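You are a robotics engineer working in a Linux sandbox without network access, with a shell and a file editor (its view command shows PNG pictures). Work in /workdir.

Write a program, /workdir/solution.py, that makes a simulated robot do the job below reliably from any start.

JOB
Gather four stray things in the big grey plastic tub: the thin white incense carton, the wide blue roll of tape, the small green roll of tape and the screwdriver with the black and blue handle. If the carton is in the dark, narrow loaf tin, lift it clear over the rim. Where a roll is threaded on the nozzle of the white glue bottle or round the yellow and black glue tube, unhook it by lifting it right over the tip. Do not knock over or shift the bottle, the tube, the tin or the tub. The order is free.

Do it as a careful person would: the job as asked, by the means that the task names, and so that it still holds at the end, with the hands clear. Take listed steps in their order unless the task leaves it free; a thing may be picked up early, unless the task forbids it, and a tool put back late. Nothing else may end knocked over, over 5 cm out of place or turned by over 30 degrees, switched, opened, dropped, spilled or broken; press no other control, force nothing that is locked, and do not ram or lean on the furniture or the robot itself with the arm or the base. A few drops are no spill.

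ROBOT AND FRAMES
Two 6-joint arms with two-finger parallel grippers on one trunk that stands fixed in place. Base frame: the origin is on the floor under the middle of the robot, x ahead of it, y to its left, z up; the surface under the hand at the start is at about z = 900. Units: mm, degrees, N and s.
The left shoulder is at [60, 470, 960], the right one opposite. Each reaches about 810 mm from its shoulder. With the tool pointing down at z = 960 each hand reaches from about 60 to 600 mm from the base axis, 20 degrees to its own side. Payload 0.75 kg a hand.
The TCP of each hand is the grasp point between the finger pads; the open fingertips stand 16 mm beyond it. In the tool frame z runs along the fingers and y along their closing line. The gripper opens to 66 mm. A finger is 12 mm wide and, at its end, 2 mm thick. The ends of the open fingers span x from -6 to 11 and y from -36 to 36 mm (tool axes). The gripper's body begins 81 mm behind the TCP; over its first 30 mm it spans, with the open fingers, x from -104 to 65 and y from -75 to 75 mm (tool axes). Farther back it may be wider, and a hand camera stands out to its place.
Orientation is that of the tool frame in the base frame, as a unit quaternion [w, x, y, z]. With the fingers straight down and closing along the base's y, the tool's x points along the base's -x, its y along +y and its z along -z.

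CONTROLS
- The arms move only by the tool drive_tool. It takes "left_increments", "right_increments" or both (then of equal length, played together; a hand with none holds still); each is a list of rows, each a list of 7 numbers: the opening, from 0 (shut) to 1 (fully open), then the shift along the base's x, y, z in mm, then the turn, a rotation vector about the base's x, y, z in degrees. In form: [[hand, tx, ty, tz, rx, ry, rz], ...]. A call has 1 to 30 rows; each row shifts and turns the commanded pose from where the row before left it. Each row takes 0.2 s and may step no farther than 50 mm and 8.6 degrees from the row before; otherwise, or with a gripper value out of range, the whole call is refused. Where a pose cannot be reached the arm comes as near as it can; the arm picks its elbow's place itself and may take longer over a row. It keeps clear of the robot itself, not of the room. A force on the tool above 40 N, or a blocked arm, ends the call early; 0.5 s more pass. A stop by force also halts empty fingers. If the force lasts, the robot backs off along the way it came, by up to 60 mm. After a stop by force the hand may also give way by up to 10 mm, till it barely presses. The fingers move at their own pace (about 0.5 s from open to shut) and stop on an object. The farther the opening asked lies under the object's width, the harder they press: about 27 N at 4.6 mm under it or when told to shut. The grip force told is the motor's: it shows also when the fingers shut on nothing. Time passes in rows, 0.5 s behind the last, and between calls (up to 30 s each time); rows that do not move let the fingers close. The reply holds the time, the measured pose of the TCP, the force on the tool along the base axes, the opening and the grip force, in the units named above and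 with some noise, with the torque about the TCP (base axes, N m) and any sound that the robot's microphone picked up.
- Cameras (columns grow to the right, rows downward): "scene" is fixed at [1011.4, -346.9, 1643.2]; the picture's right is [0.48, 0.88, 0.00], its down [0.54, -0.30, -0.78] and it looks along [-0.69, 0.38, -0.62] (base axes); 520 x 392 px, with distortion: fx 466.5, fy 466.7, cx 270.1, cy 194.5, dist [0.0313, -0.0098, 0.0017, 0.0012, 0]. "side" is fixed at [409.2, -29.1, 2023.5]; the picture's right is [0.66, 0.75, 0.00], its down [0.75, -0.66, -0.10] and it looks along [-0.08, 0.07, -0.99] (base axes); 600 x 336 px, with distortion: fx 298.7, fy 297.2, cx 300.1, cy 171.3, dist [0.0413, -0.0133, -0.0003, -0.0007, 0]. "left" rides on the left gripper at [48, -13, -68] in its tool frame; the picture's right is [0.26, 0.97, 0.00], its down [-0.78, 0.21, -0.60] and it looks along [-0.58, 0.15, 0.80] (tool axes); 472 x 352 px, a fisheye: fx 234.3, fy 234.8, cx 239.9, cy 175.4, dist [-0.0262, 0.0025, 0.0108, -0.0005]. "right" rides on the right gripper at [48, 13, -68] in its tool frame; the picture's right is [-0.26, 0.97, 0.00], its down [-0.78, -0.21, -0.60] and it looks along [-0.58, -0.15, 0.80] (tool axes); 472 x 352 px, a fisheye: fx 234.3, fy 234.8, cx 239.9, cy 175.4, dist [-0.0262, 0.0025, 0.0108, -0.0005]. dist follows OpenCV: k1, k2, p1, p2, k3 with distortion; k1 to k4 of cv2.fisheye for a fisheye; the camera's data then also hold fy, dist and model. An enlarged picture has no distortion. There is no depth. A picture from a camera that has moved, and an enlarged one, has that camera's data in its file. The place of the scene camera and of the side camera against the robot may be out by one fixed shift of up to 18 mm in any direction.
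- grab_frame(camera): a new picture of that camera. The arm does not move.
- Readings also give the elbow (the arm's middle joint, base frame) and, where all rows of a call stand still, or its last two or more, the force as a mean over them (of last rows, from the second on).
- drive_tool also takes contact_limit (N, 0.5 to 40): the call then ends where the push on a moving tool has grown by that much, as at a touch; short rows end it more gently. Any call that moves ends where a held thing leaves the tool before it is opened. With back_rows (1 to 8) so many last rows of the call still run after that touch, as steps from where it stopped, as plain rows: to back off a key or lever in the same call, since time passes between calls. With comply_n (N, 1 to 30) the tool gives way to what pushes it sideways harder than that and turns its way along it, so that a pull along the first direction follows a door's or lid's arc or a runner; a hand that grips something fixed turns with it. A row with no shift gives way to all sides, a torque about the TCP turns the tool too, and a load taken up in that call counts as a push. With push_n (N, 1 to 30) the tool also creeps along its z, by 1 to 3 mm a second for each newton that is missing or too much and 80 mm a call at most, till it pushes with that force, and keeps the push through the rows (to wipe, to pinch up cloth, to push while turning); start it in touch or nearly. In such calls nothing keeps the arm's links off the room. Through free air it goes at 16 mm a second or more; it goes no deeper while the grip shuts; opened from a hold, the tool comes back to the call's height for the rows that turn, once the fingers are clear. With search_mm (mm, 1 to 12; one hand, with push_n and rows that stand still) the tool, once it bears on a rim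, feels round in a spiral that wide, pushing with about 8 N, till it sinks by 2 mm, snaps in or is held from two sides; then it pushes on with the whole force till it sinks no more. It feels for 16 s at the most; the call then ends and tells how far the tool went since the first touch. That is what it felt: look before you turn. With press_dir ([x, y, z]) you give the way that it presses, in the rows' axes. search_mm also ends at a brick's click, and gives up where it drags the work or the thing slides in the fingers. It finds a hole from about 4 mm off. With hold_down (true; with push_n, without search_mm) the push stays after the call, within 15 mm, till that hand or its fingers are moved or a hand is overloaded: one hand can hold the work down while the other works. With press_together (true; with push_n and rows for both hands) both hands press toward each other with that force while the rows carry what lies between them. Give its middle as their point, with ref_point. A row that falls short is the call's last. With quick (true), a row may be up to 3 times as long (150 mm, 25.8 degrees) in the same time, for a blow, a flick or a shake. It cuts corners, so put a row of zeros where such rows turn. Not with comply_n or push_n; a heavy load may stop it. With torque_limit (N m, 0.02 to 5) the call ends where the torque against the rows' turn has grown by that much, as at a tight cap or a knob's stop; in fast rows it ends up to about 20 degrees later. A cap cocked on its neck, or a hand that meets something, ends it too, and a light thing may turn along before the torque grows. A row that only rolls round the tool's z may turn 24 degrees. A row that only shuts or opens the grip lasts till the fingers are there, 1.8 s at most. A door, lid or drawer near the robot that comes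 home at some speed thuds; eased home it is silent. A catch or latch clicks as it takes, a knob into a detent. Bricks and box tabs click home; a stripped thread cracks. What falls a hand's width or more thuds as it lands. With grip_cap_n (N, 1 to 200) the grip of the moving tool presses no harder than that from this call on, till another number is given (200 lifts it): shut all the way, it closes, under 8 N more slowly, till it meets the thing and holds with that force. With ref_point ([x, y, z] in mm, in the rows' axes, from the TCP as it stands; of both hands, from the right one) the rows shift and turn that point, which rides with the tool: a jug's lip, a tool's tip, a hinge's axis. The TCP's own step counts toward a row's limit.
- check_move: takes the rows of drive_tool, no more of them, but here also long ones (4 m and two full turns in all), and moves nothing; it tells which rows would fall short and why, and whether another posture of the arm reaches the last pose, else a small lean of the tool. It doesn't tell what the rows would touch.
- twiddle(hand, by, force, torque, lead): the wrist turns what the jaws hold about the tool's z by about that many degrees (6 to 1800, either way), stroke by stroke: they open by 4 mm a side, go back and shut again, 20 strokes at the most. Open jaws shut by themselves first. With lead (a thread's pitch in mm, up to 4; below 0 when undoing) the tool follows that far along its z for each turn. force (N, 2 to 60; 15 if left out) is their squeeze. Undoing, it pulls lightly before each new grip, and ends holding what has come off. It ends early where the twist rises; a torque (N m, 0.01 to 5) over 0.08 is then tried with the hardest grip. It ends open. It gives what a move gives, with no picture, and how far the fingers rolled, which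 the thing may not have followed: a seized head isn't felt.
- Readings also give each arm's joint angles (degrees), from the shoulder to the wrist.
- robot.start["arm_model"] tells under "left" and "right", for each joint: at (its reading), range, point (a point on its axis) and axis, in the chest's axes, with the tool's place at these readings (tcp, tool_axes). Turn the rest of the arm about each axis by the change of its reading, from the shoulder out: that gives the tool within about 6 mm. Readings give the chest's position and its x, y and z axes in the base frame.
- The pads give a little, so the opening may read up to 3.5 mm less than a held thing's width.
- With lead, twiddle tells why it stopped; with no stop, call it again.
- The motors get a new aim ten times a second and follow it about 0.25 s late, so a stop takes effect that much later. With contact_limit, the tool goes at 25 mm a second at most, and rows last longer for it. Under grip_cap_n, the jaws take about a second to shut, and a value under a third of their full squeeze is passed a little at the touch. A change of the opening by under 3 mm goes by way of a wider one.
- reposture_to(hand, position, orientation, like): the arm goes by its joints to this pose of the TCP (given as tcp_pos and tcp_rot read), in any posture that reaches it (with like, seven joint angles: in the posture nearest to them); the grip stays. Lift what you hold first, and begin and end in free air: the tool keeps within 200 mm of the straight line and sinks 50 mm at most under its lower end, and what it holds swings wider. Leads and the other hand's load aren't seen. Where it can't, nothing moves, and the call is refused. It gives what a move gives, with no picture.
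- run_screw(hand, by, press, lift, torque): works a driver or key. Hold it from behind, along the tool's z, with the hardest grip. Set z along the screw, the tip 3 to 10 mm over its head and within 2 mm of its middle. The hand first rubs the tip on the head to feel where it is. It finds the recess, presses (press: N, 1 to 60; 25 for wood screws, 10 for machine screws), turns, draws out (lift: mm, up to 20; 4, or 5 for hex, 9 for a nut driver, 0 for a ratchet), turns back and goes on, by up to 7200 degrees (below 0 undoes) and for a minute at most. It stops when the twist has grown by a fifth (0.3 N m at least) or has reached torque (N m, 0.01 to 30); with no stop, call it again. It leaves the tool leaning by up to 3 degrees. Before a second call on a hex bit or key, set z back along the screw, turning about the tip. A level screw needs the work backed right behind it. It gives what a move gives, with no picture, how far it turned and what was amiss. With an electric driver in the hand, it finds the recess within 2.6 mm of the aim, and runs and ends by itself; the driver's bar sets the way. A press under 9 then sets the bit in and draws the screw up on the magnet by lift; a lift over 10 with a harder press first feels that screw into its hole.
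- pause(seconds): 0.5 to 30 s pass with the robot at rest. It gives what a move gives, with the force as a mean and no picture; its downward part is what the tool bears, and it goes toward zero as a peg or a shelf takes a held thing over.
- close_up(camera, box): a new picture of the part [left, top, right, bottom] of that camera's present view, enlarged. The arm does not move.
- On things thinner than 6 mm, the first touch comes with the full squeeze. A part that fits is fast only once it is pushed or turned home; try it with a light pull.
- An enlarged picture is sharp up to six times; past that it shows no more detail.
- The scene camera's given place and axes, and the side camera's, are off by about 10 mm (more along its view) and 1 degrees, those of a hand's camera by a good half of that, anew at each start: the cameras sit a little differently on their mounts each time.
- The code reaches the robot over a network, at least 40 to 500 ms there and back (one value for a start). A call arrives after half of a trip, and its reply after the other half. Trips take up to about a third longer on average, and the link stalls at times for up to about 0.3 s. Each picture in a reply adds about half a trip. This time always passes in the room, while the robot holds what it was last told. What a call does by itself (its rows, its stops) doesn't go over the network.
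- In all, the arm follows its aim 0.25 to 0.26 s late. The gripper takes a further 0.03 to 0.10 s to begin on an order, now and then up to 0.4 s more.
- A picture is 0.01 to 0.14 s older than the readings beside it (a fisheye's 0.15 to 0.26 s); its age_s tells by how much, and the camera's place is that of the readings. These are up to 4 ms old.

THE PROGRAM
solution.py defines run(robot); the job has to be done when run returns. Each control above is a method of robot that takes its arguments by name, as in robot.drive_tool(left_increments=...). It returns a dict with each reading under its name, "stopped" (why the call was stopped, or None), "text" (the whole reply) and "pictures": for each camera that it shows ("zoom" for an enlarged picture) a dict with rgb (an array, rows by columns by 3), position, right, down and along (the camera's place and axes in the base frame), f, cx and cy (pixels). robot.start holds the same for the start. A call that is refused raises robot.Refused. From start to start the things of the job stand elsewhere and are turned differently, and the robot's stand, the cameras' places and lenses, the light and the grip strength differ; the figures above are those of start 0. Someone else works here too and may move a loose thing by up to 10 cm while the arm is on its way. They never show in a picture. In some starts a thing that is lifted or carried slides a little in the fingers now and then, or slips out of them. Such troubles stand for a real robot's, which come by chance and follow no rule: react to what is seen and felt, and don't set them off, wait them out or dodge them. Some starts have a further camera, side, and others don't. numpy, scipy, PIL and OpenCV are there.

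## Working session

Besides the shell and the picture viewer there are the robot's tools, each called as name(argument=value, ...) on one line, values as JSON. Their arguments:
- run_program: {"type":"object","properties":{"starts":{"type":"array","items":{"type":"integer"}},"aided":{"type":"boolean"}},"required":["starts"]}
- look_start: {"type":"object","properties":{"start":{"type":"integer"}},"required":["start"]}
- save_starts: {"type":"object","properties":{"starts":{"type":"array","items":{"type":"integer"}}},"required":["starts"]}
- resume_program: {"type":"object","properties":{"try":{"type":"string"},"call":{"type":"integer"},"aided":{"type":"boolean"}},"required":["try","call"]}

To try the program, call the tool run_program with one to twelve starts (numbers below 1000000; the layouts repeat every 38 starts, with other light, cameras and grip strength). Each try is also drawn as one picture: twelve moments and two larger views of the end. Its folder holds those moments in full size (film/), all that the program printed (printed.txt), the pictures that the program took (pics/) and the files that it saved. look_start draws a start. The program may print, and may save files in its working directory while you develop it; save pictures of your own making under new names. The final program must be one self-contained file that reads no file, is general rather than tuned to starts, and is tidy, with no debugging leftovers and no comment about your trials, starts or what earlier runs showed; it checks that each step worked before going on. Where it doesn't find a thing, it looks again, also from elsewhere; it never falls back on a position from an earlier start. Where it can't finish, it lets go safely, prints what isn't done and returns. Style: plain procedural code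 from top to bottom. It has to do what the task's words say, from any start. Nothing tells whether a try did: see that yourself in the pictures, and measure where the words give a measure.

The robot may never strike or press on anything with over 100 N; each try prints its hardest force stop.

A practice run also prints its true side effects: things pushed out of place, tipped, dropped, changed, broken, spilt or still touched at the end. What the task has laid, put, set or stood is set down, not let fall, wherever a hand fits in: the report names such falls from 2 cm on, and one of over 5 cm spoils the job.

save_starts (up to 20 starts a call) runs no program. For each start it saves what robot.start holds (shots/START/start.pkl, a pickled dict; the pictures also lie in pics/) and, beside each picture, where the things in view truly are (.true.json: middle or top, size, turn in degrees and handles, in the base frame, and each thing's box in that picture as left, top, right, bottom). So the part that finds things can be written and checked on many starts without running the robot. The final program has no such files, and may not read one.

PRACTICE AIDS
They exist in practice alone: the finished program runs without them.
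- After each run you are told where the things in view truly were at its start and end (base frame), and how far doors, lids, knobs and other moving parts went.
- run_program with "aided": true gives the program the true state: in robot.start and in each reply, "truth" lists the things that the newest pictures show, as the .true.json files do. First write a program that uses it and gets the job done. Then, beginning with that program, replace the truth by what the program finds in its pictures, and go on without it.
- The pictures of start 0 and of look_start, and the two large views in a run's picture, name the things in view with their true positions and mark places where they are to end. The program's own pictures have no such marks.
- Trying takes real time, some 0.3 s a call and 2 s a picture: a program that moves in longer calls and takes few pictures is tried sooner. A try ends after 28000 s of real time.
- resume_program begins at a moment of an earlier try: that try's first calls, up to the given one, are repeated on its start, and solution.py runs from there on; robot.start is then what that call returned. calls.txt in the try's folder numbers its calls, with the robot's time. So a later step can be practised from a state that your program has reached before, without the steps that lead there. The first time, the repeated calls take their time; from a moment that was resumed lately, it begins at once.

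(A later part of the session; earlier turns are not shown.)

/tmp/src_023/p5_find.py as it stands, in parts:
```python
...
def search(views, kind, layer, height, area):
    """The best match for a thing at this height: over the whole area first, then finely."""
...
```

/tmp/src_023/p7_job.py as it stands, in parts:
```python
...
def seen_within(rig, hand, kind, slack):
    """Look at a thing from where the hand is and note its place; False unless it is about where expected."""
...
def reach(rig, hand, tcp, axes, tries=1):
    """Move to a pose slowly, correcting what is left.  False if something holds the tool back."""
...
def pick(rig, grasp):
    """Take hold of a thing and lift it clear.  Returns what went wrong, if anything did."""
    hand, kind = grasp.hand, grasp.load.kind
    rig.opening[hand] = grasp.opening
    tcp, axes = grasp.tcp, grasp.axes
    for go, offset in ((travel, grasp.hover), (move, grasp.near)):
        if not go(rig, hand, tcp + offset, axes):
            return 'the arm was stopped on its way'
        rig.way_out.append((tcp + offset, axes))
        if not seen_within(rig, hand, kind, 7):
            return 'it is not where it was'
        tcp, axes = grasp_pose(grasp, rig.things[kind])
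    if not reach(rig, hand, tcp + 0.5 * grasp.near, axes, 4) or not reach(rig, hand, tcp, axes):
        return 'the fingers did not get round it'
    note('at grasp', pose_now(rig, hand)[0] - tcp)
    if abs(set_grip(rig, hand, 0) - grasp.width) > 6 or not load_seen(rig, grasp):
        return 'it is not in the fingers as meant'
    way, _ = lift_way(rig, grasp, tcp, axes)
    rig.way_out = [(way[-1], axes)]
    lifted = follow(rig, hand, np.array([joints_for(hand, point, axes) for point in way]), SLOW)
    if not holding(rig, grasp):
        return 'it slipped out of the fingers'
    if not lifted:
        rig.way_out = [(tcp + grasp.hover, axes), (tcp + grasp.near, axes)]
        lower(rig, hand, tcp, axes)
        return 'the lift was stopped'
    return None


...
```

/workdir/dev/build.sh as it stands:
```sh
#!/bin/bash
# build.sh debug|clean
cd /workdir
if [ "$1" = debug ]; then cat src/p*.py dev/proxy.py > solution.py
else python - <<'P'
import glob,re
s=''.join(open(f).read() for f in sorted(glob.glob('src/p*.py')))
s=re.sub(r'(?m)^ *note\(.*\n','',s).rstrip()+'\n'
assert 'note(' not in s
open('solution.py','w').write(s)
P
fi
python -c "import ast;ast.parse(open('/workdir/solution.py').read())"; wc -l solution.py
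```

```bash
cd /workdir && cat dev/moves.py | head -30; export OMP_NUM_THREADS=1 OPENBLAS_NUM_THREADS=1; python dev/moves.py 025 tub 79 2>&1 | tail -20; grep -v "found" runs/025_start79/notes.txt | cut -c1-170 | sed -n 1,110p
```

```text
exec(open('/workdir/dev/base.py').read())
SH={'scrap tub':'tub','loaf tin':'tin','incense box':'carton','glue bottle':'bottle','insulating tape':'green','contact glue tube':'tube','masking tape':'blue','bit screwdriver':'screw'}
run=sys.argv[1]; only=sys.argv[2].split(',')
for s in sys.argv[3:]:
    L=load(f'{run}_start{s}/'[:-1]+'/log.pkl' if 0 else f'/workdir/runs/{run}_start{s}/log.pkl'); last={}; out=[]
    for i,(n,kw,r) in enumerate(L):
        if isinstance(r,str): continue
        for t in r.get('truth') or []:
            k=SH.get(t['name'])
            if k in only:
                v=np.array([*t['centre'],t['yaw'],t['tilt']])
                if k in last and np.abs(v-last[k][1]).max()>0.9: out.append('%s %d-%d %s'%(k,last[k][0],i,np.round(v-last[k][1]).astype(int).tolist() if k in('tub','tin','tube','bottle') else v.astype(int).tolist()))
                last[k]=(i,v)
    print(s,'; '.join(out))
79 tub 101-102 [-1, -1, 0, 0, 0]
 52  63.1 plan blue roll ('right', 40, -14, -0.0, -2.0, False) [ 376.7 -115.9  916.5] 5.9
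 53  94.1 travel right 0 -3
 55  99.9 look blue roll [-0.3 -1.3  0.1] score 0.69
 57 102.5 look blue roll [-0.3  0.9 -0.3] score 0.62
 62 110.6 at grasp [ 0.2 -0.2 -1. ]
 64 111.9 in hand blue roll [2.5 1.4 1.7] [-5.4 -1.2  0.4] score 0.91 19.4
 67 124.0 in hand blue roll [-1.1  0.9 -0.4] [ 1.4 -2.   0.1] score 0.88 17.8
 67 124.0 travel right 12 -2
 70 134.9 in hand blue roll [-2.   1.1  0.7] [ 2.9 -6.7 -0.4] score 0.97 16.9
 71 136.8   lowered [-2.8  1.5 -3.8]
 72 138.3   lowered [-0.5  0.6  0.1]
 73 139.8   lowered [-0.7  1.   0.6]
 74 141.3   lowered [-1.7  1.  -0.7]
 75 143.4   lowered [-0.7  0.9 -0.3]
 76 145.5   lowered [-0.2 -0.2  4.8]
 76 145.5 at place [-0.2 -0.2  2.8]
 79 149.3 look blue roll [ 2.8 -0.5 -0.4] score 0.78
 80 151.8 travel right 0 -30
 81 155.9 RESULT blue roll None
 81 155.9 plan screwdriver ('left', 20, 0, 0.0, 0.0, False) [422.9 -26.5 919.5] -3.0
 82 169.3 travel left 0 -33
 84 171.8 look screwdriver [ 0.1 -0.2 -1.1] score 0.84
 86 174.5 look screwdriver [-0.9 -0.2 -0.1] score 0.91
 89 179.7 at grasp [ 0.4 -1.1 -0. ]
 91 181.0 in hand screwdriver [-0.3  0.6 -1.9] [-0.6  1.3 -0.5] score 0.90 30.6
 94 189.4 in hand screwdriver [-0.1  0.2 -1.6] [-0.6  1.6 -0.3] score 0.71 30.6
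 94 189.4 travel left 2 -17
 96 195.7 in hand screwdriver [-0.  0. -2.] [-0.9  1.9 -0.3] score 0.85 30.6
 97 197.1   lowered [-0.5 -0.7  0.9]
 98 198.6   lowered [0.1 0.5 1.6]
 99 200.1   lowered [-0.2 -0.2  0.5]
100 201.6   lowered [ 0.8  0.4 -1.1]
101 203.7   lowered [-0.9 -0.2  1.2]
102 205.8   lowered [0.5 0.6 1.8]
102 205.8 at place [ 0.5  0.6 -0.2]
105 209.6 look screwdriver [-0.3 -0.5  0.4] score 0.87
106 211.9 travel left 0 -29
107 216.2 RESULT screwdriver None
107 216.2 plan carton ('left', 10, 0, 0.0, 0.0, False) [351.1  -7.5 911. ] -0.8
108 222.3 travel left 0 -33
110 225.8 look carton [-0.5 -0.3  0.4] score 0.90
112 228.4 look carton [13.5  2.3  1.3] score 0.05
114 232.6 travel left 0 -32
115 235.9 RESULT carton it is not where it was
166 297.7 plan carton ('left', 0, -7, 0.0, 0.0, False) [369.7  37.2 911. ] 6.6
167 320.8 travel left 0 -33
169 324.5 look carton [-1.5 -0.6  0.2] score 0.95
171 327.1 look carton [-0.  -0.2  0.1] score 0.90
173 331.5 at grasp [-0.4  0.4 -0.5]
175 332.6 in hand carton [-0.4  0.2  0.9] [ 0.1 -1.1  0.3] score 0.91 25.6
176 338.8 STOPPED stopped in row 26 (left hand): the held thing left the tool; the commanded 
178 341.9 travel left 0 -32
179 345.6 RESULT carton it slipped out of the fingers
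230 407.4 plan carton ('left', 5, 0, 0.0, 0.0, False) [349.6  -7.5 911. ] 1.8
231 425.9 travel left 0 -32
233 429.4 look carton [-0.7 -0.4  0.4] score 0.88
235 432.1 look carton [-0.6 -0.2  0.1] score 0.88
238 437.9 at grasp [ 0.2 -0.3  0.5]
240 439.2 in hand carton [0.6 0.5 2.6] [ 0.3 -0.9  0.2] score 0.91 24.8
243 447.1 in hand carton [-0.2  0.3  2. ] [ 1.2 -0.7  0.2] score 0.71 24.7
243 447.1 travel left 2 -4
246 455.8 in hand carton [-1.1  0.2  2.8] [ 1.2 -1.   0.6] score 0.77 24.7
247 457.8   lowered [-0.5 -0.6 -3. ]
248 459.4   lowered [ 1.3  0.9 -1.3]
249 460.9   lowered [ 0.5  0.6 -0.1]
250 462.6   lowered [0.2 0.3 1.1]
251 464.8   lowered [ 1.1  0.2 -0.7]
252 466.7   lowered [ 0.1 -1.2  2.8]
252 466.7 at place [ 0.1 -1.2  0.8]
255 470.7 look carton [-0.1 -2.7  0.8] score 0.95
256 473.1 travel left 0 -33
257 477.4 RESULT carton None
257 477.4 plan green roll ('right', 35, 0, 0.0, 0.0, False) [458.1  27.1 913.5] 6.8
258 481.0 travel right 0 -33
260 483.5 look green roll [ 0.9  0.3 -0.3] score 0.67
262 486.4 look green roll [ 0.5  0.3 -0. ] score 0.66
266 493.9 at grasp [ 0.3 -1.6  0.2]
268 495.2 in hand green roll [-0.4  0.4 -0.5] [-0.3 -1.   0.1] score 0.63 60.1
270 501.1 in hand green roll [ 0.1  0.6 -0.7] [-0.6 -0.8  0.1] score 0.98 60.1
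270 501.1 travel right 2 -3
272 506.4 in hand green roll [ 0.8  1.1 -0.7] [-0.2 -0.7  0.1] score 0.98 60.1
273 508.0   lowered [-0.5  1.3  3.8]
274 509.7   lowered [ 1.1 -0.6 -5.2]
275 511.2   lowered [-0.8  0.7  2.8]
276 512.9   lowered [1.  0.3 1.4]
277 515.0   lowered [-0.3  0.1 -1.7]
278 517.1   lowered [-0.3  0.4 -0.2]
278 517.1 at place [-0.3  0.4 -2.2]
281 521.2 look green roll [-1.6  0.4 -0.5] score 0.73
282 523.6 travel right 0 -6
283 528.3 RESULT green roll None
334 590.4 real 1460 s, cpu 134 s, 282 MB
```

```bash
cd /workdir && cat runs/01[0-6]_*/printed.txt runs/02[2-5]_*/printed.txt | sort | uniq -c | sort -rn | head -30; grep -l "screwdriver: it" runs/0*/printed.txt | tr '\n' ' '; echo; grep -l "green roll: it" runs/0*/printed.txt | tr '\n' ' '
python - <<'P'
p='/workdir/src/p7_job.py'; s=open(p).read()
a="""    if not reach(rig, hand, tcp + 0.5 * grasp.near, axes, 4) or not reach(rig, hand, tcp, axes):
        return 'the fingers did not get round it'
"""
b="""    lined_up = reach(rig, hand, tcp + 0.5 * grasp.near, axes, 4)
    if not seen_within(rig, hand, kind, 7):
        return 'it is not where it was'
    if not lined_up or not reach(rig, hand, tcp, axes):
        return 'the fingers did not get round it'
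"""
assert s.count(a)==1
open(p,'w').write(s.replace(a,b))
P
dev/build.sh debug; cp solution.py dev/sol_028.py
```

```text
     65 screwdriver: set down in the tub
     65 green roll: set down in the tub
     64 blue roll: set down in the tub
     63 carton: set down in the tub
     61 All four things are in the tub.
     12 blue roll: it is not where it was
      9 carton: there is no room to take it
      8 carton: it is not where it was
      4 carton: it slipped out of the fingers
      4 blue roll: there is no room to take it
      3 blue roll: it slipped out of the fingers
      2 screwdriver: it is not where it was
      2 green roll: it slipped out of the fingers
      2 carton: the fingers did not get round it
      2 carton: it is not in the fingers as meant
      2 Not done: not in the tub: carton
      1 up 365.1 [406.5, 131.9, 1044.0] 26.0 ([410.0, 126.0, 1026.0], 89, [1017.0, 1035.0]) None
      1 up 363.6 [407.0, 131.1, 1026.5] 26.0 ([410.0, 125.0, 1008.0], 88, [999.0, 1018.0]) None
      1 up 362.0 [406.3, 130.9, 1009.1] 26.0 ([409.0, 125.0, 991.0], 88, [981.0, 1001.0]) None
      1 up 360.4 [405.7, 130.8, 992.8] 26.0 ([409.0, 125.0, 975.0], 88, [965.0, 985.0]) None
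      1 up 358.9 [405.1, 130.8, 977.4] 26.0 ([408.0, 126.0, 959.0], 88, [949.0, 969.0]) None
      1 up 357.3 [403.7, 130.8, 962.7] 26.0 ([407.0, 126.0, 945.0], 88, [935.0, 955.0]) None
      1 up 355.7 [403.1, 129.4, 951.1] 26.0 ([406.0, 124.0, 933.0], 88, [923.0, 943.0]) None
      1 up 354.2 [401.8, 129.5, 939.4] 26.0 ([405.0, 124.0, 921.0], 89, [912.0, 930.0]) None
      1 up 352.6 [402.4, 129.0, 931.4] 26.0 ([406.0, 124.0, 913.0], 89, [905.0, 921.0]) None
      1 start 351.1 [405.8, 125.7, 928.9] 26.0 ([409.0, 121.0, 911.0], 90, [904.0, 918.0]) None
      1 real 976 s, sim 317 s, 144 calls
      1 real 965 s, sim 331 s, 138 calls
      1 real 960 s, sim 325 s, 140 calls
      1 real 949 s, sim 302 s, 142 calls
runs/013_start24/printed.txt runs/013_start27/printed.txt runs/017_start41/printed.txt runs/017_start42/printed.txt runs/017_start44/printed.txt runs/017_start48/printed.txt runs/017_start50/printed.txt runs/017_start51/printed.txt runs/020_start42/printed.txt 
runs/011_start9/printed.txt runs/012_start25/printed.txt runs/016_start36/printed.txt runs/017_start41/printed.txt runs/017_start42/printed.txt runs/017_start44/printed.txt runs/017_start48/printed.txt runs/017_start50/printed.txt runs/017_start51/printed.txt 1471 solution.py
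```

run_program(starts=[98,99,100,101,102,103,104,105], aided=true)

```text
start 98: the program ran to its end; ended at 477 s after 282 calls; force stops 0; side effects: none; picture: runs/028_start98/film.png
truly, at the start (base frame, mm): incense box middle [349.0, 145.0, 911.0], turned -90.0 degrees; scrap tub middle [380.0, -100.0, 945.0], turned -90.0 degrees; insulating tape middle [452.0, -424.0, 1030.0], turned -141.0 degrees; masking tape middle [340.0, -357.0, 912.0], turned -90.0 degrees; bit screwdriver middle [572.0, 353.0, 914.0], turned 108.0 degrees; contact glue tube middle [330.0, -340.0, 975.0], turned -90.0 degrees; glue bottle middle [452.0, -424.0, 987.0], turned -141.0 degrees; loaf tin middle [365.0, 145.0, 935.0], turned 0.0 degrees; 13 amp fuse middle [527.0, -212.0, 903.0], turned -10.0 degrees; small heating element middle [655.0, 515.0, 934.0], turned 80.0 degrees
truly, at the end (base frame, mm): incense box middle [336.0, -65.0, 911.0], turned 150.0 degrees; scrap tub middle [380.0, -100.0, 945.0], turned -90.0 degrees; insulating tape middle [454.0, -48.0, 913.0], turned -127.0 degrees; masking tape middle [365.0, -170.0, 916.0], turned 41.0 degrees; bit screwdriver middle [427.0, -119.0, 919.0], turned 28.0 degrees; contact glue tube middle [330.0, -340.0, 975.0], turned -90.0 degrees; glue bottle middle [452.0, -424.0, 987.0], turned -141.0 degrees; loaf tin middle [365.0, 145.0, 935.0], turned 0.0 degrees; support batten middle [555.0, -680.0, 922.0], turned -90.0 degrees; small heating element middle [655.0, 515.0, 934.0], turned 80.0 degrees; 13 amp fuse middle [527.0, -212.0, 903.0], turned -10.0 degrees
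truly, parts that move: direction switch slides from -4 (shut) to 4 (open) mm: -0 at the start, -0 to -0 on the way, -0 at the end; driver trigger slides from 0 (shut) to 8 (open) mm: -0 at the start, -0 to -0 on the way, -0 at the end; driver chuck turns from 0 (shut) to 360 (open) degrees: -0 at the start, -0 to -0 on the way, -0 at the end; top tool drawer slides from 0 (shut) to 420 (open) mm: 0 at the start, 0 to 0 on the way, 0 at the end; meter dial turns from 0 (shut) to 165 (open) degrees: 0 at the start, 0 to 0 on the way, 0 at the end
blue roll: set down in the tub
screwdriver: set down in the tub
carton: it is not where it was
carton: set down in the tub
green roll: set down in the tub
All four things are in the tub.

start 99: the program ran to its end; ended at 425 s after 269 calls; force stops 0; side effects: none; picture: runs/028_start99/film.png
truly, at the start (base frame, mm): incense box middle [349.0, 145.0, 911.0], turned -90.0 degrees; scrap tub middle [380.0, -100.0, 945.0], turned -90.0 degrees; insulating tape middle [461.0, -416.0, 1030.0], turned 91.0 degrees; masking tape middle [340.0, -357.0, 912.0], turned -90.0 degrees; bit screwdriver middle [572.0, 353.0, 914.0], turned 108.0 degrees; contact glue tube middle [330.0, -340.0, 975.0], turned -90.0 degrees; glue bottle middle [461.0, -416.0, 987.0], turned 91.0 degrees; loaf tin middle [365.0, 145.0, 935.0], turned 0.0 degrees; 13 amp fuse middle [527.0, -212.0, 903.0], turned -10.0 degrees; small heating element middle [655.0, 515.0, 934.0], turned 80.0 degrees
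truly, at the end (base frame, mm): incense box middle [362.0, -10.0, 911.0], turned -90.0 degrees; scrap tub middle [380.0, -100.0, 945.0], turned -90.0 degrees; insulating tape middle [309.0, -83.0, 913.0], turned -104.0 degrees; masking tape middle [366.0, -173.0, 916.0], turned 43.0 degrees; bit screwdriver middle [427.0, -107.0, 918.0], turned 30.0 degrees; contact glue tube middle [330.0, -340.0, 975.0], turned -90.0 degrees; glue bottle middle [461.0, -416.0, 987.0], turned 91.0 degrees; loaf tin middle [365.0, 145.0, 935.0], turned 0.0 degrees; flat bit middle [547.0, -453.0, 903.0], turned -50.0 degrees; support batten middle [555.0, -680.0, 922.0], turned -90.0 degrees; small heating element middle [655.0, 515.0, 934.0], turned 80.0 degrees
truly, parts that move: driver trigger slides from 0 (shut) to 8 (open) mm: -0 at the start, -0 to -0 on the way, -0 at the end; driver chuck turns from 0 (shut) to 360 (open) degrees: -0 at the start, -0 to -0 on the way, -0 at the end; direction switch slides from -4 (shut) to 4 (open) mm: -0 at the start, -0 to -0 on the way, -0 at the end; meter dial turns from 0 (shut) to 165 (open) degrees: 0 at the start, 0 to 0 on the way, 0 at the end; top tool drawer slides from 0 (shut) to 420 (open) mm: 0 at the start, 0 to 0 on the way, 0 at the end; second tool drawer slides from 0 (shut) to 420 (open) mm: 0 at the start, 0 to 0 on the way, 0 at the end
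blue roll: set down in the tub
screwdriver: set down in the tub
carton: it is not where it was
carton: set down in the tub
green roll: set down in the tub
All four things are in the tub.

start 100: the program ran to its end; ended at 355 s after 219 calls; force stops 0; side effects: none; picture: runs/028_start100/film.png
truly, at the start (base frame, mm): incense box middle [399.0, 195.0, 911.0], turned -90.0 degrees; scrap tub middle [430.0, -50.0, 945.0], turned -90.0 degrees; insulating tape middle [504.0, -364.0, 1030.0], turned 22.0 degrees; masking tape middle [390.0, -307.0, 912.0], turned -90.0 degrees; bit screwdriver middle [622.0, 403.0, 914.0], turned 108.0 degrees; contact glue tube middle [380.0, -290.0, 975.0], turned -90.0 degrees; glue bottle middle [504.0, -364.0, 987.0], turned 22.0 degrees; loaf tin middle [415.0, 195.0, 935.0], turned 0.0 degrees; flat bit middle [597.0, -403.0, 903.0], turned -50.0 degrees; support batten middle [605.0, -630.0, 922.0], turned -90.0 degrees
truly, at the end (base frame, mm): incense box middle [382.0, -18.0, 911.0], turned 150.0 degrees; scrap tub middle [430.0, -50.0, 945.0], turned -90.0 degrees; insulating tape middle [501.0, 30.0, 913.0], turned 53.0 degrees; masking tape middle [425.0, -117.0, 916.0], turned 107.0 degrees; bit screwdriver middle [487.0, -56.0, 919.0], turned 30.0 degrees; contact glue tube middle [380.0, -290.0, 975.0], turned -90.0 degrees; glue bottle middle [504.0, -364.0, 987.0], turned 22.0 degrees; loaf tin middle [415.0, 195.0, 935.0], turned 0.0 degrees; flat bit middle [597.0, -403.0, 903.0], turned -50.0 degrees; support batten middle [605.0, -630.0, 922.0], turned -90.0 degrees
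truly, parts that move: driver trigger slides from 0 (shut) to 8 (open) mm: -0 at the start, -0 to -0 on the way, -0 at the end; driver chuck turns from 0 (shut) to 360 (open) degrees: -0 at the start, -0 to -0 on the way, -0 at the end; direction switch slides from -4 (shut) to 4 (open) mm: -0 at the start, -0 to -0 on the way, -0 at the end; meter dial turns from 0 (shut) to 165 (open) degrees: 0 at the start, 0 to 0 on the way, 0 at the end; top tool drawer slides from 0 (shut) to 420 (open) mm: 0 at the start, 0 to 0 on the way, 0 at the end
blue roll: set down in the tub
screwdriver: set down in the tub
carton: set down in the tub
green roll: set down in the tub
All four things are in the tub.

start 101: the program ran to its end; ended at 458 s after 281 calls; force stops 0; side effects: none; picture: runs/028_start101/film.png
truly, at the start (base frame, mm): incense box middle [429.0, 196.0, 911.0], turned -84.0 degrees; scrap tub middle [480.0, -50.0, 945.0], turned -90.0 degrees; insulating tape middle [550.0, -270.0, 1030.0], turned 99.0 degrees; masking tape middle [440.0, -307.0, 912.0], turned -90.0 degrees; bit screwdriver middle [672.0, 403.0, 914.0], turned 108.0 degrees; contact glue tube middle [430.0, -290.0, 975.0], turned -90.0 degrees; glue bottle middle [550.0, -270.0, 987.0], turned 99.0 degrees; loaf tin middle [445.0, 198.0, 935.0], turned 6.0 degrees
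truly, at the end (base frame, mm): incense box middle [473.0, -25.0, 911.0], turned -149.0 degrees; scrap tub middle [480.0, -50.0, 945.0], turned -90.0 degrees; insulating tape middle [490.0, 47.0, 913.0], turned 115.0 degrees; masking tape middle [433.0, -119.0, 916.0], turned -174.0 degrees; bit screwdriver middle [546.0, -78.0, 919.0], turned 16.0 degrees; contact glue tube middle [430.0, -290.0, 975.0], turned -90.0 degrees; glue bottle middle [550.0, -270.0, 987.0], turned 99.0 degrees; loaf tin middle [445.0, 198.0, 935.0], turned 6.0 degrees
truly, parts that move: direction switch slides from -4 (shut) to 4 (open) mm: -0 at the start, -0 to -0 on the way, -0 at the end; driver trigger slides from 0 (shut) to 8 (open) mm: -0 at the start, -0 to -0 on the way, -0 at the end; meter dial turns from 0 (shut) to 165 (open) degrees: 0 at the start, 0 to 0 on the way, 0 at the end; top tool drawer slides from 0 (shut) to 420 (open) mm: 0 at the start, 0 to 0 on the way, 0 at the end; second tool drawer slides from 0 (shut) to 420 (open) mm: 0 at the start, 0 to 0 on the way, 0 at the end
blue roll: it is not where it was
blue roll: set down in the tub
screwdriver: set down in the tub
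carton: set down in the tub
green roll: set down in the tub
All four things are in the tub.

start 102: the program ran to its end; ended at 387 s after 220 calls; force stops 0; side effects: none; picture: runs/028_start102/film.png
truly, at the start (base frame, mm): incense box middle [399.0, 145.0, 911.0], turned -90.0 degrees; scrap tub middle [430.0, -100.0, 945.0], turned -90.0 degrees; insulating tape middle [513.0, -387.0, 1030.0], turned 110.0 degrees; masking tape middle [390.0, -357.0, 912.0], turned -90.0 degrees; bit screwdriver middle [622.0, 353.0, 914.0], turned 108.0 degrees; contact glue tube middle [380.0, -340.0, 975.0], turned -90.0 degrees; glue bottle middle [513.0, -387.0, 987.0], turned 110.0 degrees; loaf tin middle [415.0, 145.0, 935.0], turned 0.0 degrees
truly, at the end (base frame, mm): incense box middle [466.0, -84.0, 911.0], turned -137.0 degrees; scrap tub middle [430.0, -100.0, 945.0], turned -90.0 degrees; insulating tape middle [502.0, -12.0, 913.0], turned 141.0 degrees; masking tape middle [439.0, -170.0, 916.0], turned 96.0 degrees; bit screwdriver middle [364.0, -133.0, 919.0], turned -17.0 degrees; contact glue tube middle [380.0, -340.0, 975.0], turned -90.0 degrees; glue bottle middle [513.0, -387.0, 987.0], turned 110.0 degrees; loaf tin middle [415.0, 145.0, 935.0], turned 0.0 degrees; support batten middle [605.0, -680.0, 922.0], turned -90.0 degrees
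truly, parts that move: direction switch slides from -4 (shut) to 4 (open) mm: -0 at the start, -0 to -0 on the way, -0 at the end; driver trigger slides from 0 (shut) to 8 (open) mm: -0 at the start, -0 to -0 on the way, -0 at the end; driver chuck turns from 0 (shut) to 360 (open) degrees: -0 at the start, -0 to -0 on the way, -0 at the end; meter dial turns from 0 (shut) to 165 (open) degrees: 0 at the start, 0 to 0 on the way, 0 at the end; top tool drawer slides from 0 (shut) to 420 (open) mm: 0 at the start, 0 to 0 on the way, 0 at the end; second tool drawer slides from 0 (shut) to 420 (open) mm: 0 at the start, 0 to 0 on the way, 0 at the end
blue roll: set down in the tub
screwdriver: set down in the tub
carton: set down in the tub
green roll: set down in the tub
All four things are in the tub.

start 103: the program ran to its end; ended at 369 s after 212 calls; force stops 0; side effects: none; picture: runs/028_start103/film.png
truly, at the start (base frame, mm): incense box middle [449.0, 195.0, 911.0], turned -90.0 degrees; scrap tub middle [480.0, -50.0, 945.0], turned -90.0 degrees; insulating tape middle [536.0, -270.0, 1030.0], turned -88.0 degrees; masking tape middle [440.0, -307.0, 912.0], turned -90.0 degrees; bit screwdriver middle [672.0, 403.0, 914.0], turned 108.0 degrees; contact glue tube middle [430.0, -290.0, 975.0], turned -90.0 degrees; glue bottle middle [536.0, -270.0, 987.0], turned -88.0 degrees; loaf tin middle [465.0, 195.0, 935.0], turned 0.0 degrees
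truly, at the end (base frame, mm): incense box middle [509.0, -15.0, 911.0], turned -114.0 degrees; scrap tub middle [480.0, -50.0, 945.0], turned -90.0 degrees; insulating tape middle [552.0, 29.0, 913.0], turned -72.0 degrees; masking tape middle [522.0, -122.0, 916.0], turned 143.0 degrees; bit screwdriver middle [443.0, -94.0, 918.0], turned -6.0 degrees; contact glue tube middle [430.0, -290.0, 975.0], turned -90.0 degrees; glue bottle middle [536.0, -270.0, 987.0], turned -88.0 degrees; loaf tin middle [465.0, 195.0, 935.0], turned 0.0 degrees
truly, parts that move: direction switch slides from -4 (shut) to 4 (open) mm: -0 at the start, -0 to -0 on the way, -0 at the end; driver trigger slides from 0 (shut) to 8 (open) mm: -0 at the start, -0 to -0 on the way, -0 at the end; meter dial turns from 0 (shut) to 165 (open) degrees: 0 at the start, 0 to 0 on the way, 0 at the end; top tool drawer slides from 0 (shut) to 420 (open) mm: 0 at the start, 0 to 0 on the way, 0 at the end; battery release button turns from 0 (shut) to 14 (open) degrees: -0 at the start, -0 to -0 on the way, -0 at the end
blue roll: set down in the tub
screwdriver: set down in the tub
carton: set down in the tub
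green roll: set down in the tub
All four things are in the tub.

start 104: the program ran to its end; ended at 449 s after 268 calls; force stops 0; side effects: none; picture: runs/028_start104/film.png
truly, at the start (base frame, mm): incense box middle [399.0, 245.0, 911.0], turned -90.0 degrees; scrap tub middle [401.0, 6.0, 945.0], turned -86.0 degrees; insulating tape middle [508.0, -254.0, 1030.0], turned 141.0 degrees; masking tape middle [390.0, -257.0, 912.0], turned -90.0 degrees; bit screwdriver middle [622.0, 453.0, 914.0], turned 108.0 degrees; contact glue tube middle [380.0, -240.0, 975.0], turned -90.0 degrees; glue bottle middle [508.0, -254.0, 987.0], turned 141.0 degrees; loaf tin middle [415.0, 245.0, 935.0], turned 0.0 degrees; support batten middle [605.0, -580.0, 922.0], turned -90.0 degrees
truly, at the end (base frame, mm): incense box middle [380.0, 23.0, 911.0], turned -87.0 degrees; scrap tub middle [401.0, -2.0, 945.0], turned -86.0 degrees; insulating tape middle [343.0, -51.0, 913.0], turned -73.0 degrees; masking tape middle [449.0, -60.0, 916.0], turned 154.0 degrees; bit screwdriver middle [380.0, 122.0, 919.0], turned 87.0 degrees; contact glue tube middle [380.0, -240.0, 975.0], turned -90.0 degrees; glue bottle middle [508.0, -254.0, 987.0], turned 141.0 degrees; loaf tin middle [415.0, 245.0, 935.0], turned 0.0 degrees; support batten middle [605.0, -580.0, 922.0], turned -90.0 degrees; cross bit middle [293.0, 128.0, 916.0], turned 87.0 degrees
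truly, parts that move: driver trigger slides from 0 (shut) to 8 (open) mm: -0 at the start, -0 to -0 on the way, -0 at the end; direction switch slides from -4 (shut) to 4 (open) mm: -0 at the start, -0 to -0 on the way, -0 at the end; driver chuck turns from 0 (shut) to 360 (open) degrees: -0 at the start, -0 to -0 on the way, -0 at the end; meter dial turns from 0 (shut) to 165 (open) degrees: 0 at the start, 0 to 0 on the way, 0 at the end; spare battery release button turns from 0 (shut) to 14 (open) degrees: -0 at the start, -0 to -0 on the way, -0 at the end; top tool drawer slides from 0 (shut) to 420 (open) mm: 0 at the start, 0 to 0 on the way, 0 at the end
blue roll: set down in the tub
screwdriver: it is not seen where it was set down
carton: set down in the tub
green roll: set down in the tub
All four things are in the tub.

start 105: the program ran to its end; ended at 460 s after 217 calls; force stops 0; side effects: none; picture: runs/028_start105/film.png
truly, at the start (base frame, mm): incense box middle [449.0, 195.0, 911.0], turned -90.0 degrees; scrap tub middle [480.0, -50.0, 945.0], turned -90.0 degrees; insulating tape middle [540.0, -380.0, 1030.0], turned 75.0 degrees; masking tape middle [440.0, -307.0, 912.0], turned -90.0 degrees; bit screwdriver middle [672.0, 403.0, 914.0], turned 108.0 degrees; contact glue tube middle [430.0, -290.0, 975.0], turned -90.0 degrees; glue bottle middle [540.0, -380.0, 987.0], turned 75.0 degrees; loaf tin middle [465.0, 195.0, 935.0], turned 0.0 degrees
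truly, at the end (base frame, mm): incense box middle [517.0, -17.0, 911.0], turned -136.0 degrees; scrap tub middle [480.0, -50.0, 945.0], turned -90.0 degrees; insulating tape middle [552.0, 35.0, 913.0], turned 121.0 degrees; masking tape middle [501.0, -129.0, 916.0], turned 128.0 degrees; bit screwdriver middle [428.0, -80.0, 919.0], turned -17.0 degrees; contact glue tube middle [430.0, -290.0, 975.0], turned -90.0 degrees; glue bottle middle [540.0, -380.0, 987.0], turned 74.0 degrees; loaf tin middle [465.0, 195.0, 935.0], turned 0.0 degrees
truly, parts that move: direction switch slides from -4 (shut) to 4 (open) mm: -0 at the start, -0 to -0 on the way, -0 at the end; driver trigger slides from 0 (shut) to 8 (open) mm: -0 at the start, -0 to -0 on the way, -0 at the end; meter dial turns from 0 (shut) to 165 (open) degrees: 0 at the start, 0 to 0 on the way, 0 at the end; top tool drawer slides from 0 (shut) to 420 (open) mm: 0 at the start, 0 to 0 on the way, 0 at the end
blue roll: set down in the tub
screwdriver: set down in the tub
carton: set down in the tub
green roll: set down in the tub
All four things are in the tub.
```

```bash
cd /workdir && export OMP_NUM_THREADS=1 OPENBLAS_NUM_THREADS=1; python dev/moves.py 028 tub,screw 104 2>&1 | tail; cut -c1-200 runs/028_start104/notes.txt | sed -n 1,60p; echo; python - <<'P'
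import re,glob,collections
S=collections.defaultdict(list)
for f in sorted(glob.glob('/workdir/runs/028_*/notes.txt')):
    k=0
    for l in open(f):
        if ' plan ' in l: k=0
        m=re.search(r'look (.*?) \[(.*)\] score (.*)',l)
        if m:
            k+=1
            if k==3: S[m[1]].append('%s|%s'%(m[3],' '.join(m[2].split())))
for k,v in S.items(): print(k,v)
P
```

```text
104 screw 94-95 [621, 455, 1021, 107, 92]; screw 95-96 [621, 455, 1025, 107, 92]; screw 97-98 [502, 179, 1026, -19, 95]; screw 98-99 [377, 93, 1029, -104, 103]; screw 99-100 [376, 93, 1029, -104, 103]; screw 100-101 [376, 93, 1015, -104, 102]; screw 101-102 [376, 93, 998, -102, 100]; screw 102-103 [376, 94, 976, -102, 98]; screw 103-104 [376, 94, 956, -101, 96]; screw 104-105 [376, 94, 936, -100, 94]; screw 105-106 [377, 93, 919, -100, 92]; tub 106-107 [0, -8, 0, 0, 0]; screw 106-107 [376, 83, 919, -99, 92]; screw 107-108 [380, 122, 919, 87, 92]
 52  57.5 found {'tub': '0.84', 'tin': '0.56', 'bottle': '0.32', 'tube': '0.69', 'blue roll': '0.80', 'screwdriver': '0.99', 'carton': '1.00', 'green roll': '0.86'} set() [array([ 389.6, -260.8,  913.
 52  57.5 found {'tub': '0.81', 'tin': '0.58', 'bottle': '0.33', 'tube': '0.69', 'blue roll': '0.80', 'screwdriver': '0.99', 'carton': '1.00', 'green roll': '0.86'} set() [array([ 389.5, -260.8,  913.
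 52  57.5 plan blue roll ('right', 40, 0, -0.0, 1.0, False) [451.5 -57.8 916.5] 3.8
 53  88.4 travel right 0 -3
 55  92.3 look blue roll [-0.6 -1.   0.7] score 0.61
 57  94.7 look blue roll [-0.1 -0.2 -0. ] score 0.58
 62 100.2 look blue roll [-0.5 -0.3  0.2] score 0.86
 63 102.4 at grasp [ 0.9 -0.  -0.7]
 65 103.7 in hand blue roll [ 2.2 -0.9 -2.6] [0.4 1.9 0.4] score 0.75 17.6
 68 115.2 in hand blue roll [ 2.  -1.  -3.3] [0.6 0.8 0.2] score 0.78 17.6
 68 115.2 travel right 6 -3
 71 123.4 in hand blue roll [ 2.1 -1.1 -2.6] [-0.8  1.2 -0.2] score 0.75 17.6
 72 124.8   lowered [-1.8  1.3 -5.7]
 73 126.4   lowered [-1.4  1.8 -3.5]
 74 128.0   lowered [-1.4  1.4 -1. ]
 75 129.5   lowered [-0.9 -1.5 -1.3]
 76 131.5   lowered [-0.  -0.1 -2. ]
 77 133.3   lowered [-0.2 -0.5  1.9]
 77 133.3 at place [-0.2 -0.5 -0.1]
 80 137.4 look blue roll [-3.2  0.6  2.2] score 0.97
 81 139.6 travel right 0 -3
 82 143.8 RESULT blue roll None
 82 143.8 plan screwdriver ('left', 5, -7, 0.0, 0.0, False) [416.4  84.4 919.5] 0.2
 83 154.6 travel left 0 -33
 85 157.9 look screwdriver [-0.7 -0.5  0. ] score 0.95
 87 160.7 look screwdriver [-0.5  0.2  0.4] score 0.95
 92 166.2 look screwdriver [-0.1  0.1  0.1] score 0.94
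 93 168.6 at grasp [-0.1  0.5 -1.3]
 95 169.9 in hand screwdriver [-1.1  0.2 -3.8] [-0.1  1.1  0.6] score 0.89 30.4
 98 177.7 in hand screwdriver [-0.4  0.9 -2.9] [0.  1.3 0.5] score 0.86 30.4
 98 177.7 travel left 0 -1
101 189.1 in hand screwdriver [-0.5  0.1 -3.4] [0.4 2.  0.4] score 0.80 30.4
102 190.8   lowered [-0.5 -0.8 -2. ]
103 192.2   lowered [-1.  -0.3  1.7]
104 193.7   lowered [-0.4  0.4 -1. ]
105 195.1   lowered [-0.8  0.8 -1.5]
106 197.1   lowered [-0.7  0.5 -2.5]
107 199.1   lowered [-0.6  0.4  0.2]
107 199.1 at place [-0.6  0.4 -1.8]
110 202.8 look screwdriver [0.8 3.2 0. ] score 0.00
111 205.0 travel left 0 -23
112 210.7 RESULT screwdriver it is not seen where it was set down
163 266.6 found {'tub': '0.82', 'tin': '0.60', 'bottle': '0.29', 'tube': '0.72', 'blue roll': '0.94', 'screwdriver': '0.65', 'carton': '0.95', 'green roll': '0.86'} set() [array([449.7, -62.2, 917.2])
163 266.6 plan carton ('left', 5, 0, 0.0, 0.0, False) [383.5  20.9 911. ] -1.2
164 297.4 travel left 0 -33
166 299.9 look carton [ 0.2 -0.2  0.4] score 0.88
168 302.3 look carton [-0.3 -0.1  0.3] score 0.90
173 307.7 look carton [0.5 0.2 0.1] score 0.90
174 310.0 at grasp [ 1.3 -0.6 -0.3]
176 311.2 in hand carton [0.6 1.  0.1] [ 0.3 -0.8  0.4] score 0.91 24.6
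178 318.1 in hand carton [-0.8  0.8 -0.3] [ 0.8 -0.4  0.4] score 0.78 24.6
178 318.1 travel left 2 -3
180 322.5 in hand carton [0.4 0.5 2.7] [ 0.3 -2.7  0.1] score 0.36 24.6
181 324.2   lowered [ 0.4 -0.8  0.7]
182 325.6   lowered [-0.1 -0.2 -0.8]
183 327.0   lowered [-0.7 -1.3  0.6]
184 328.4   lowered [-1.4 -0.4 -0.6]
185 330.5   lowered [-1.2  0.8 -1.9]
186 332.3   lowered [-1.2 -0.   2.3]
186 332.3 at place [-1.2 -0.   0.3]

blue roll ['0.77|-0.8 0.7 0.2', '0.72|0.2 0.2 0.', '0.68|-0.1 0.4 -0.', '0.84|-0.8 -1.2 0.2', '0.86|-0.5 -0.3 0.2', '0.68|-0.4 0.2 -0.3', '0.65|-0. 0.1 0.1', '0.65|-0.6 0.4 0.2']
screwdriver ['0.80|0.9 0.4 0.7', '0.86|0. -0.2 0.7', '0.90|0.3 -0.2 0.5', '0.80|-0. 0.2 0.1', '0.94|-0.1 0.1 0.1', '0.81|1.2 0.1 0.2', '0.86|0.2 -0.1 0.8', '0.80|0.3 -0. 1.']
carton ['0.92|1. -0.1 -0.9', '0.90|0.2 0.1 -0.4', '0.90|-0.4 -0.1 0.1', '0.92|0.5 -0.5 0.2', '0.90|0.5 0.2 0.1', '0.96|0.6 0.2 -0.5', '0.86|26.8 1.3 1.5', '0.94|0.1 0.3 0.', '0.78|-0.2 -0.1 -0.5']
green roll ['0.64|-1.5 -0.1 0.6', '0.63|-0.5 -0.4 0.2', '0.67|-1.4 -0.2 0.8', '0.63|-0.8 -0.1 0.4', '0.70|-0.2 -0.1 0.1', '0.67|-0.7 -0.3 0.2', '0.64|-0.3 0.2 0.3', '0.67|-0.3 -0. 0.5']
```

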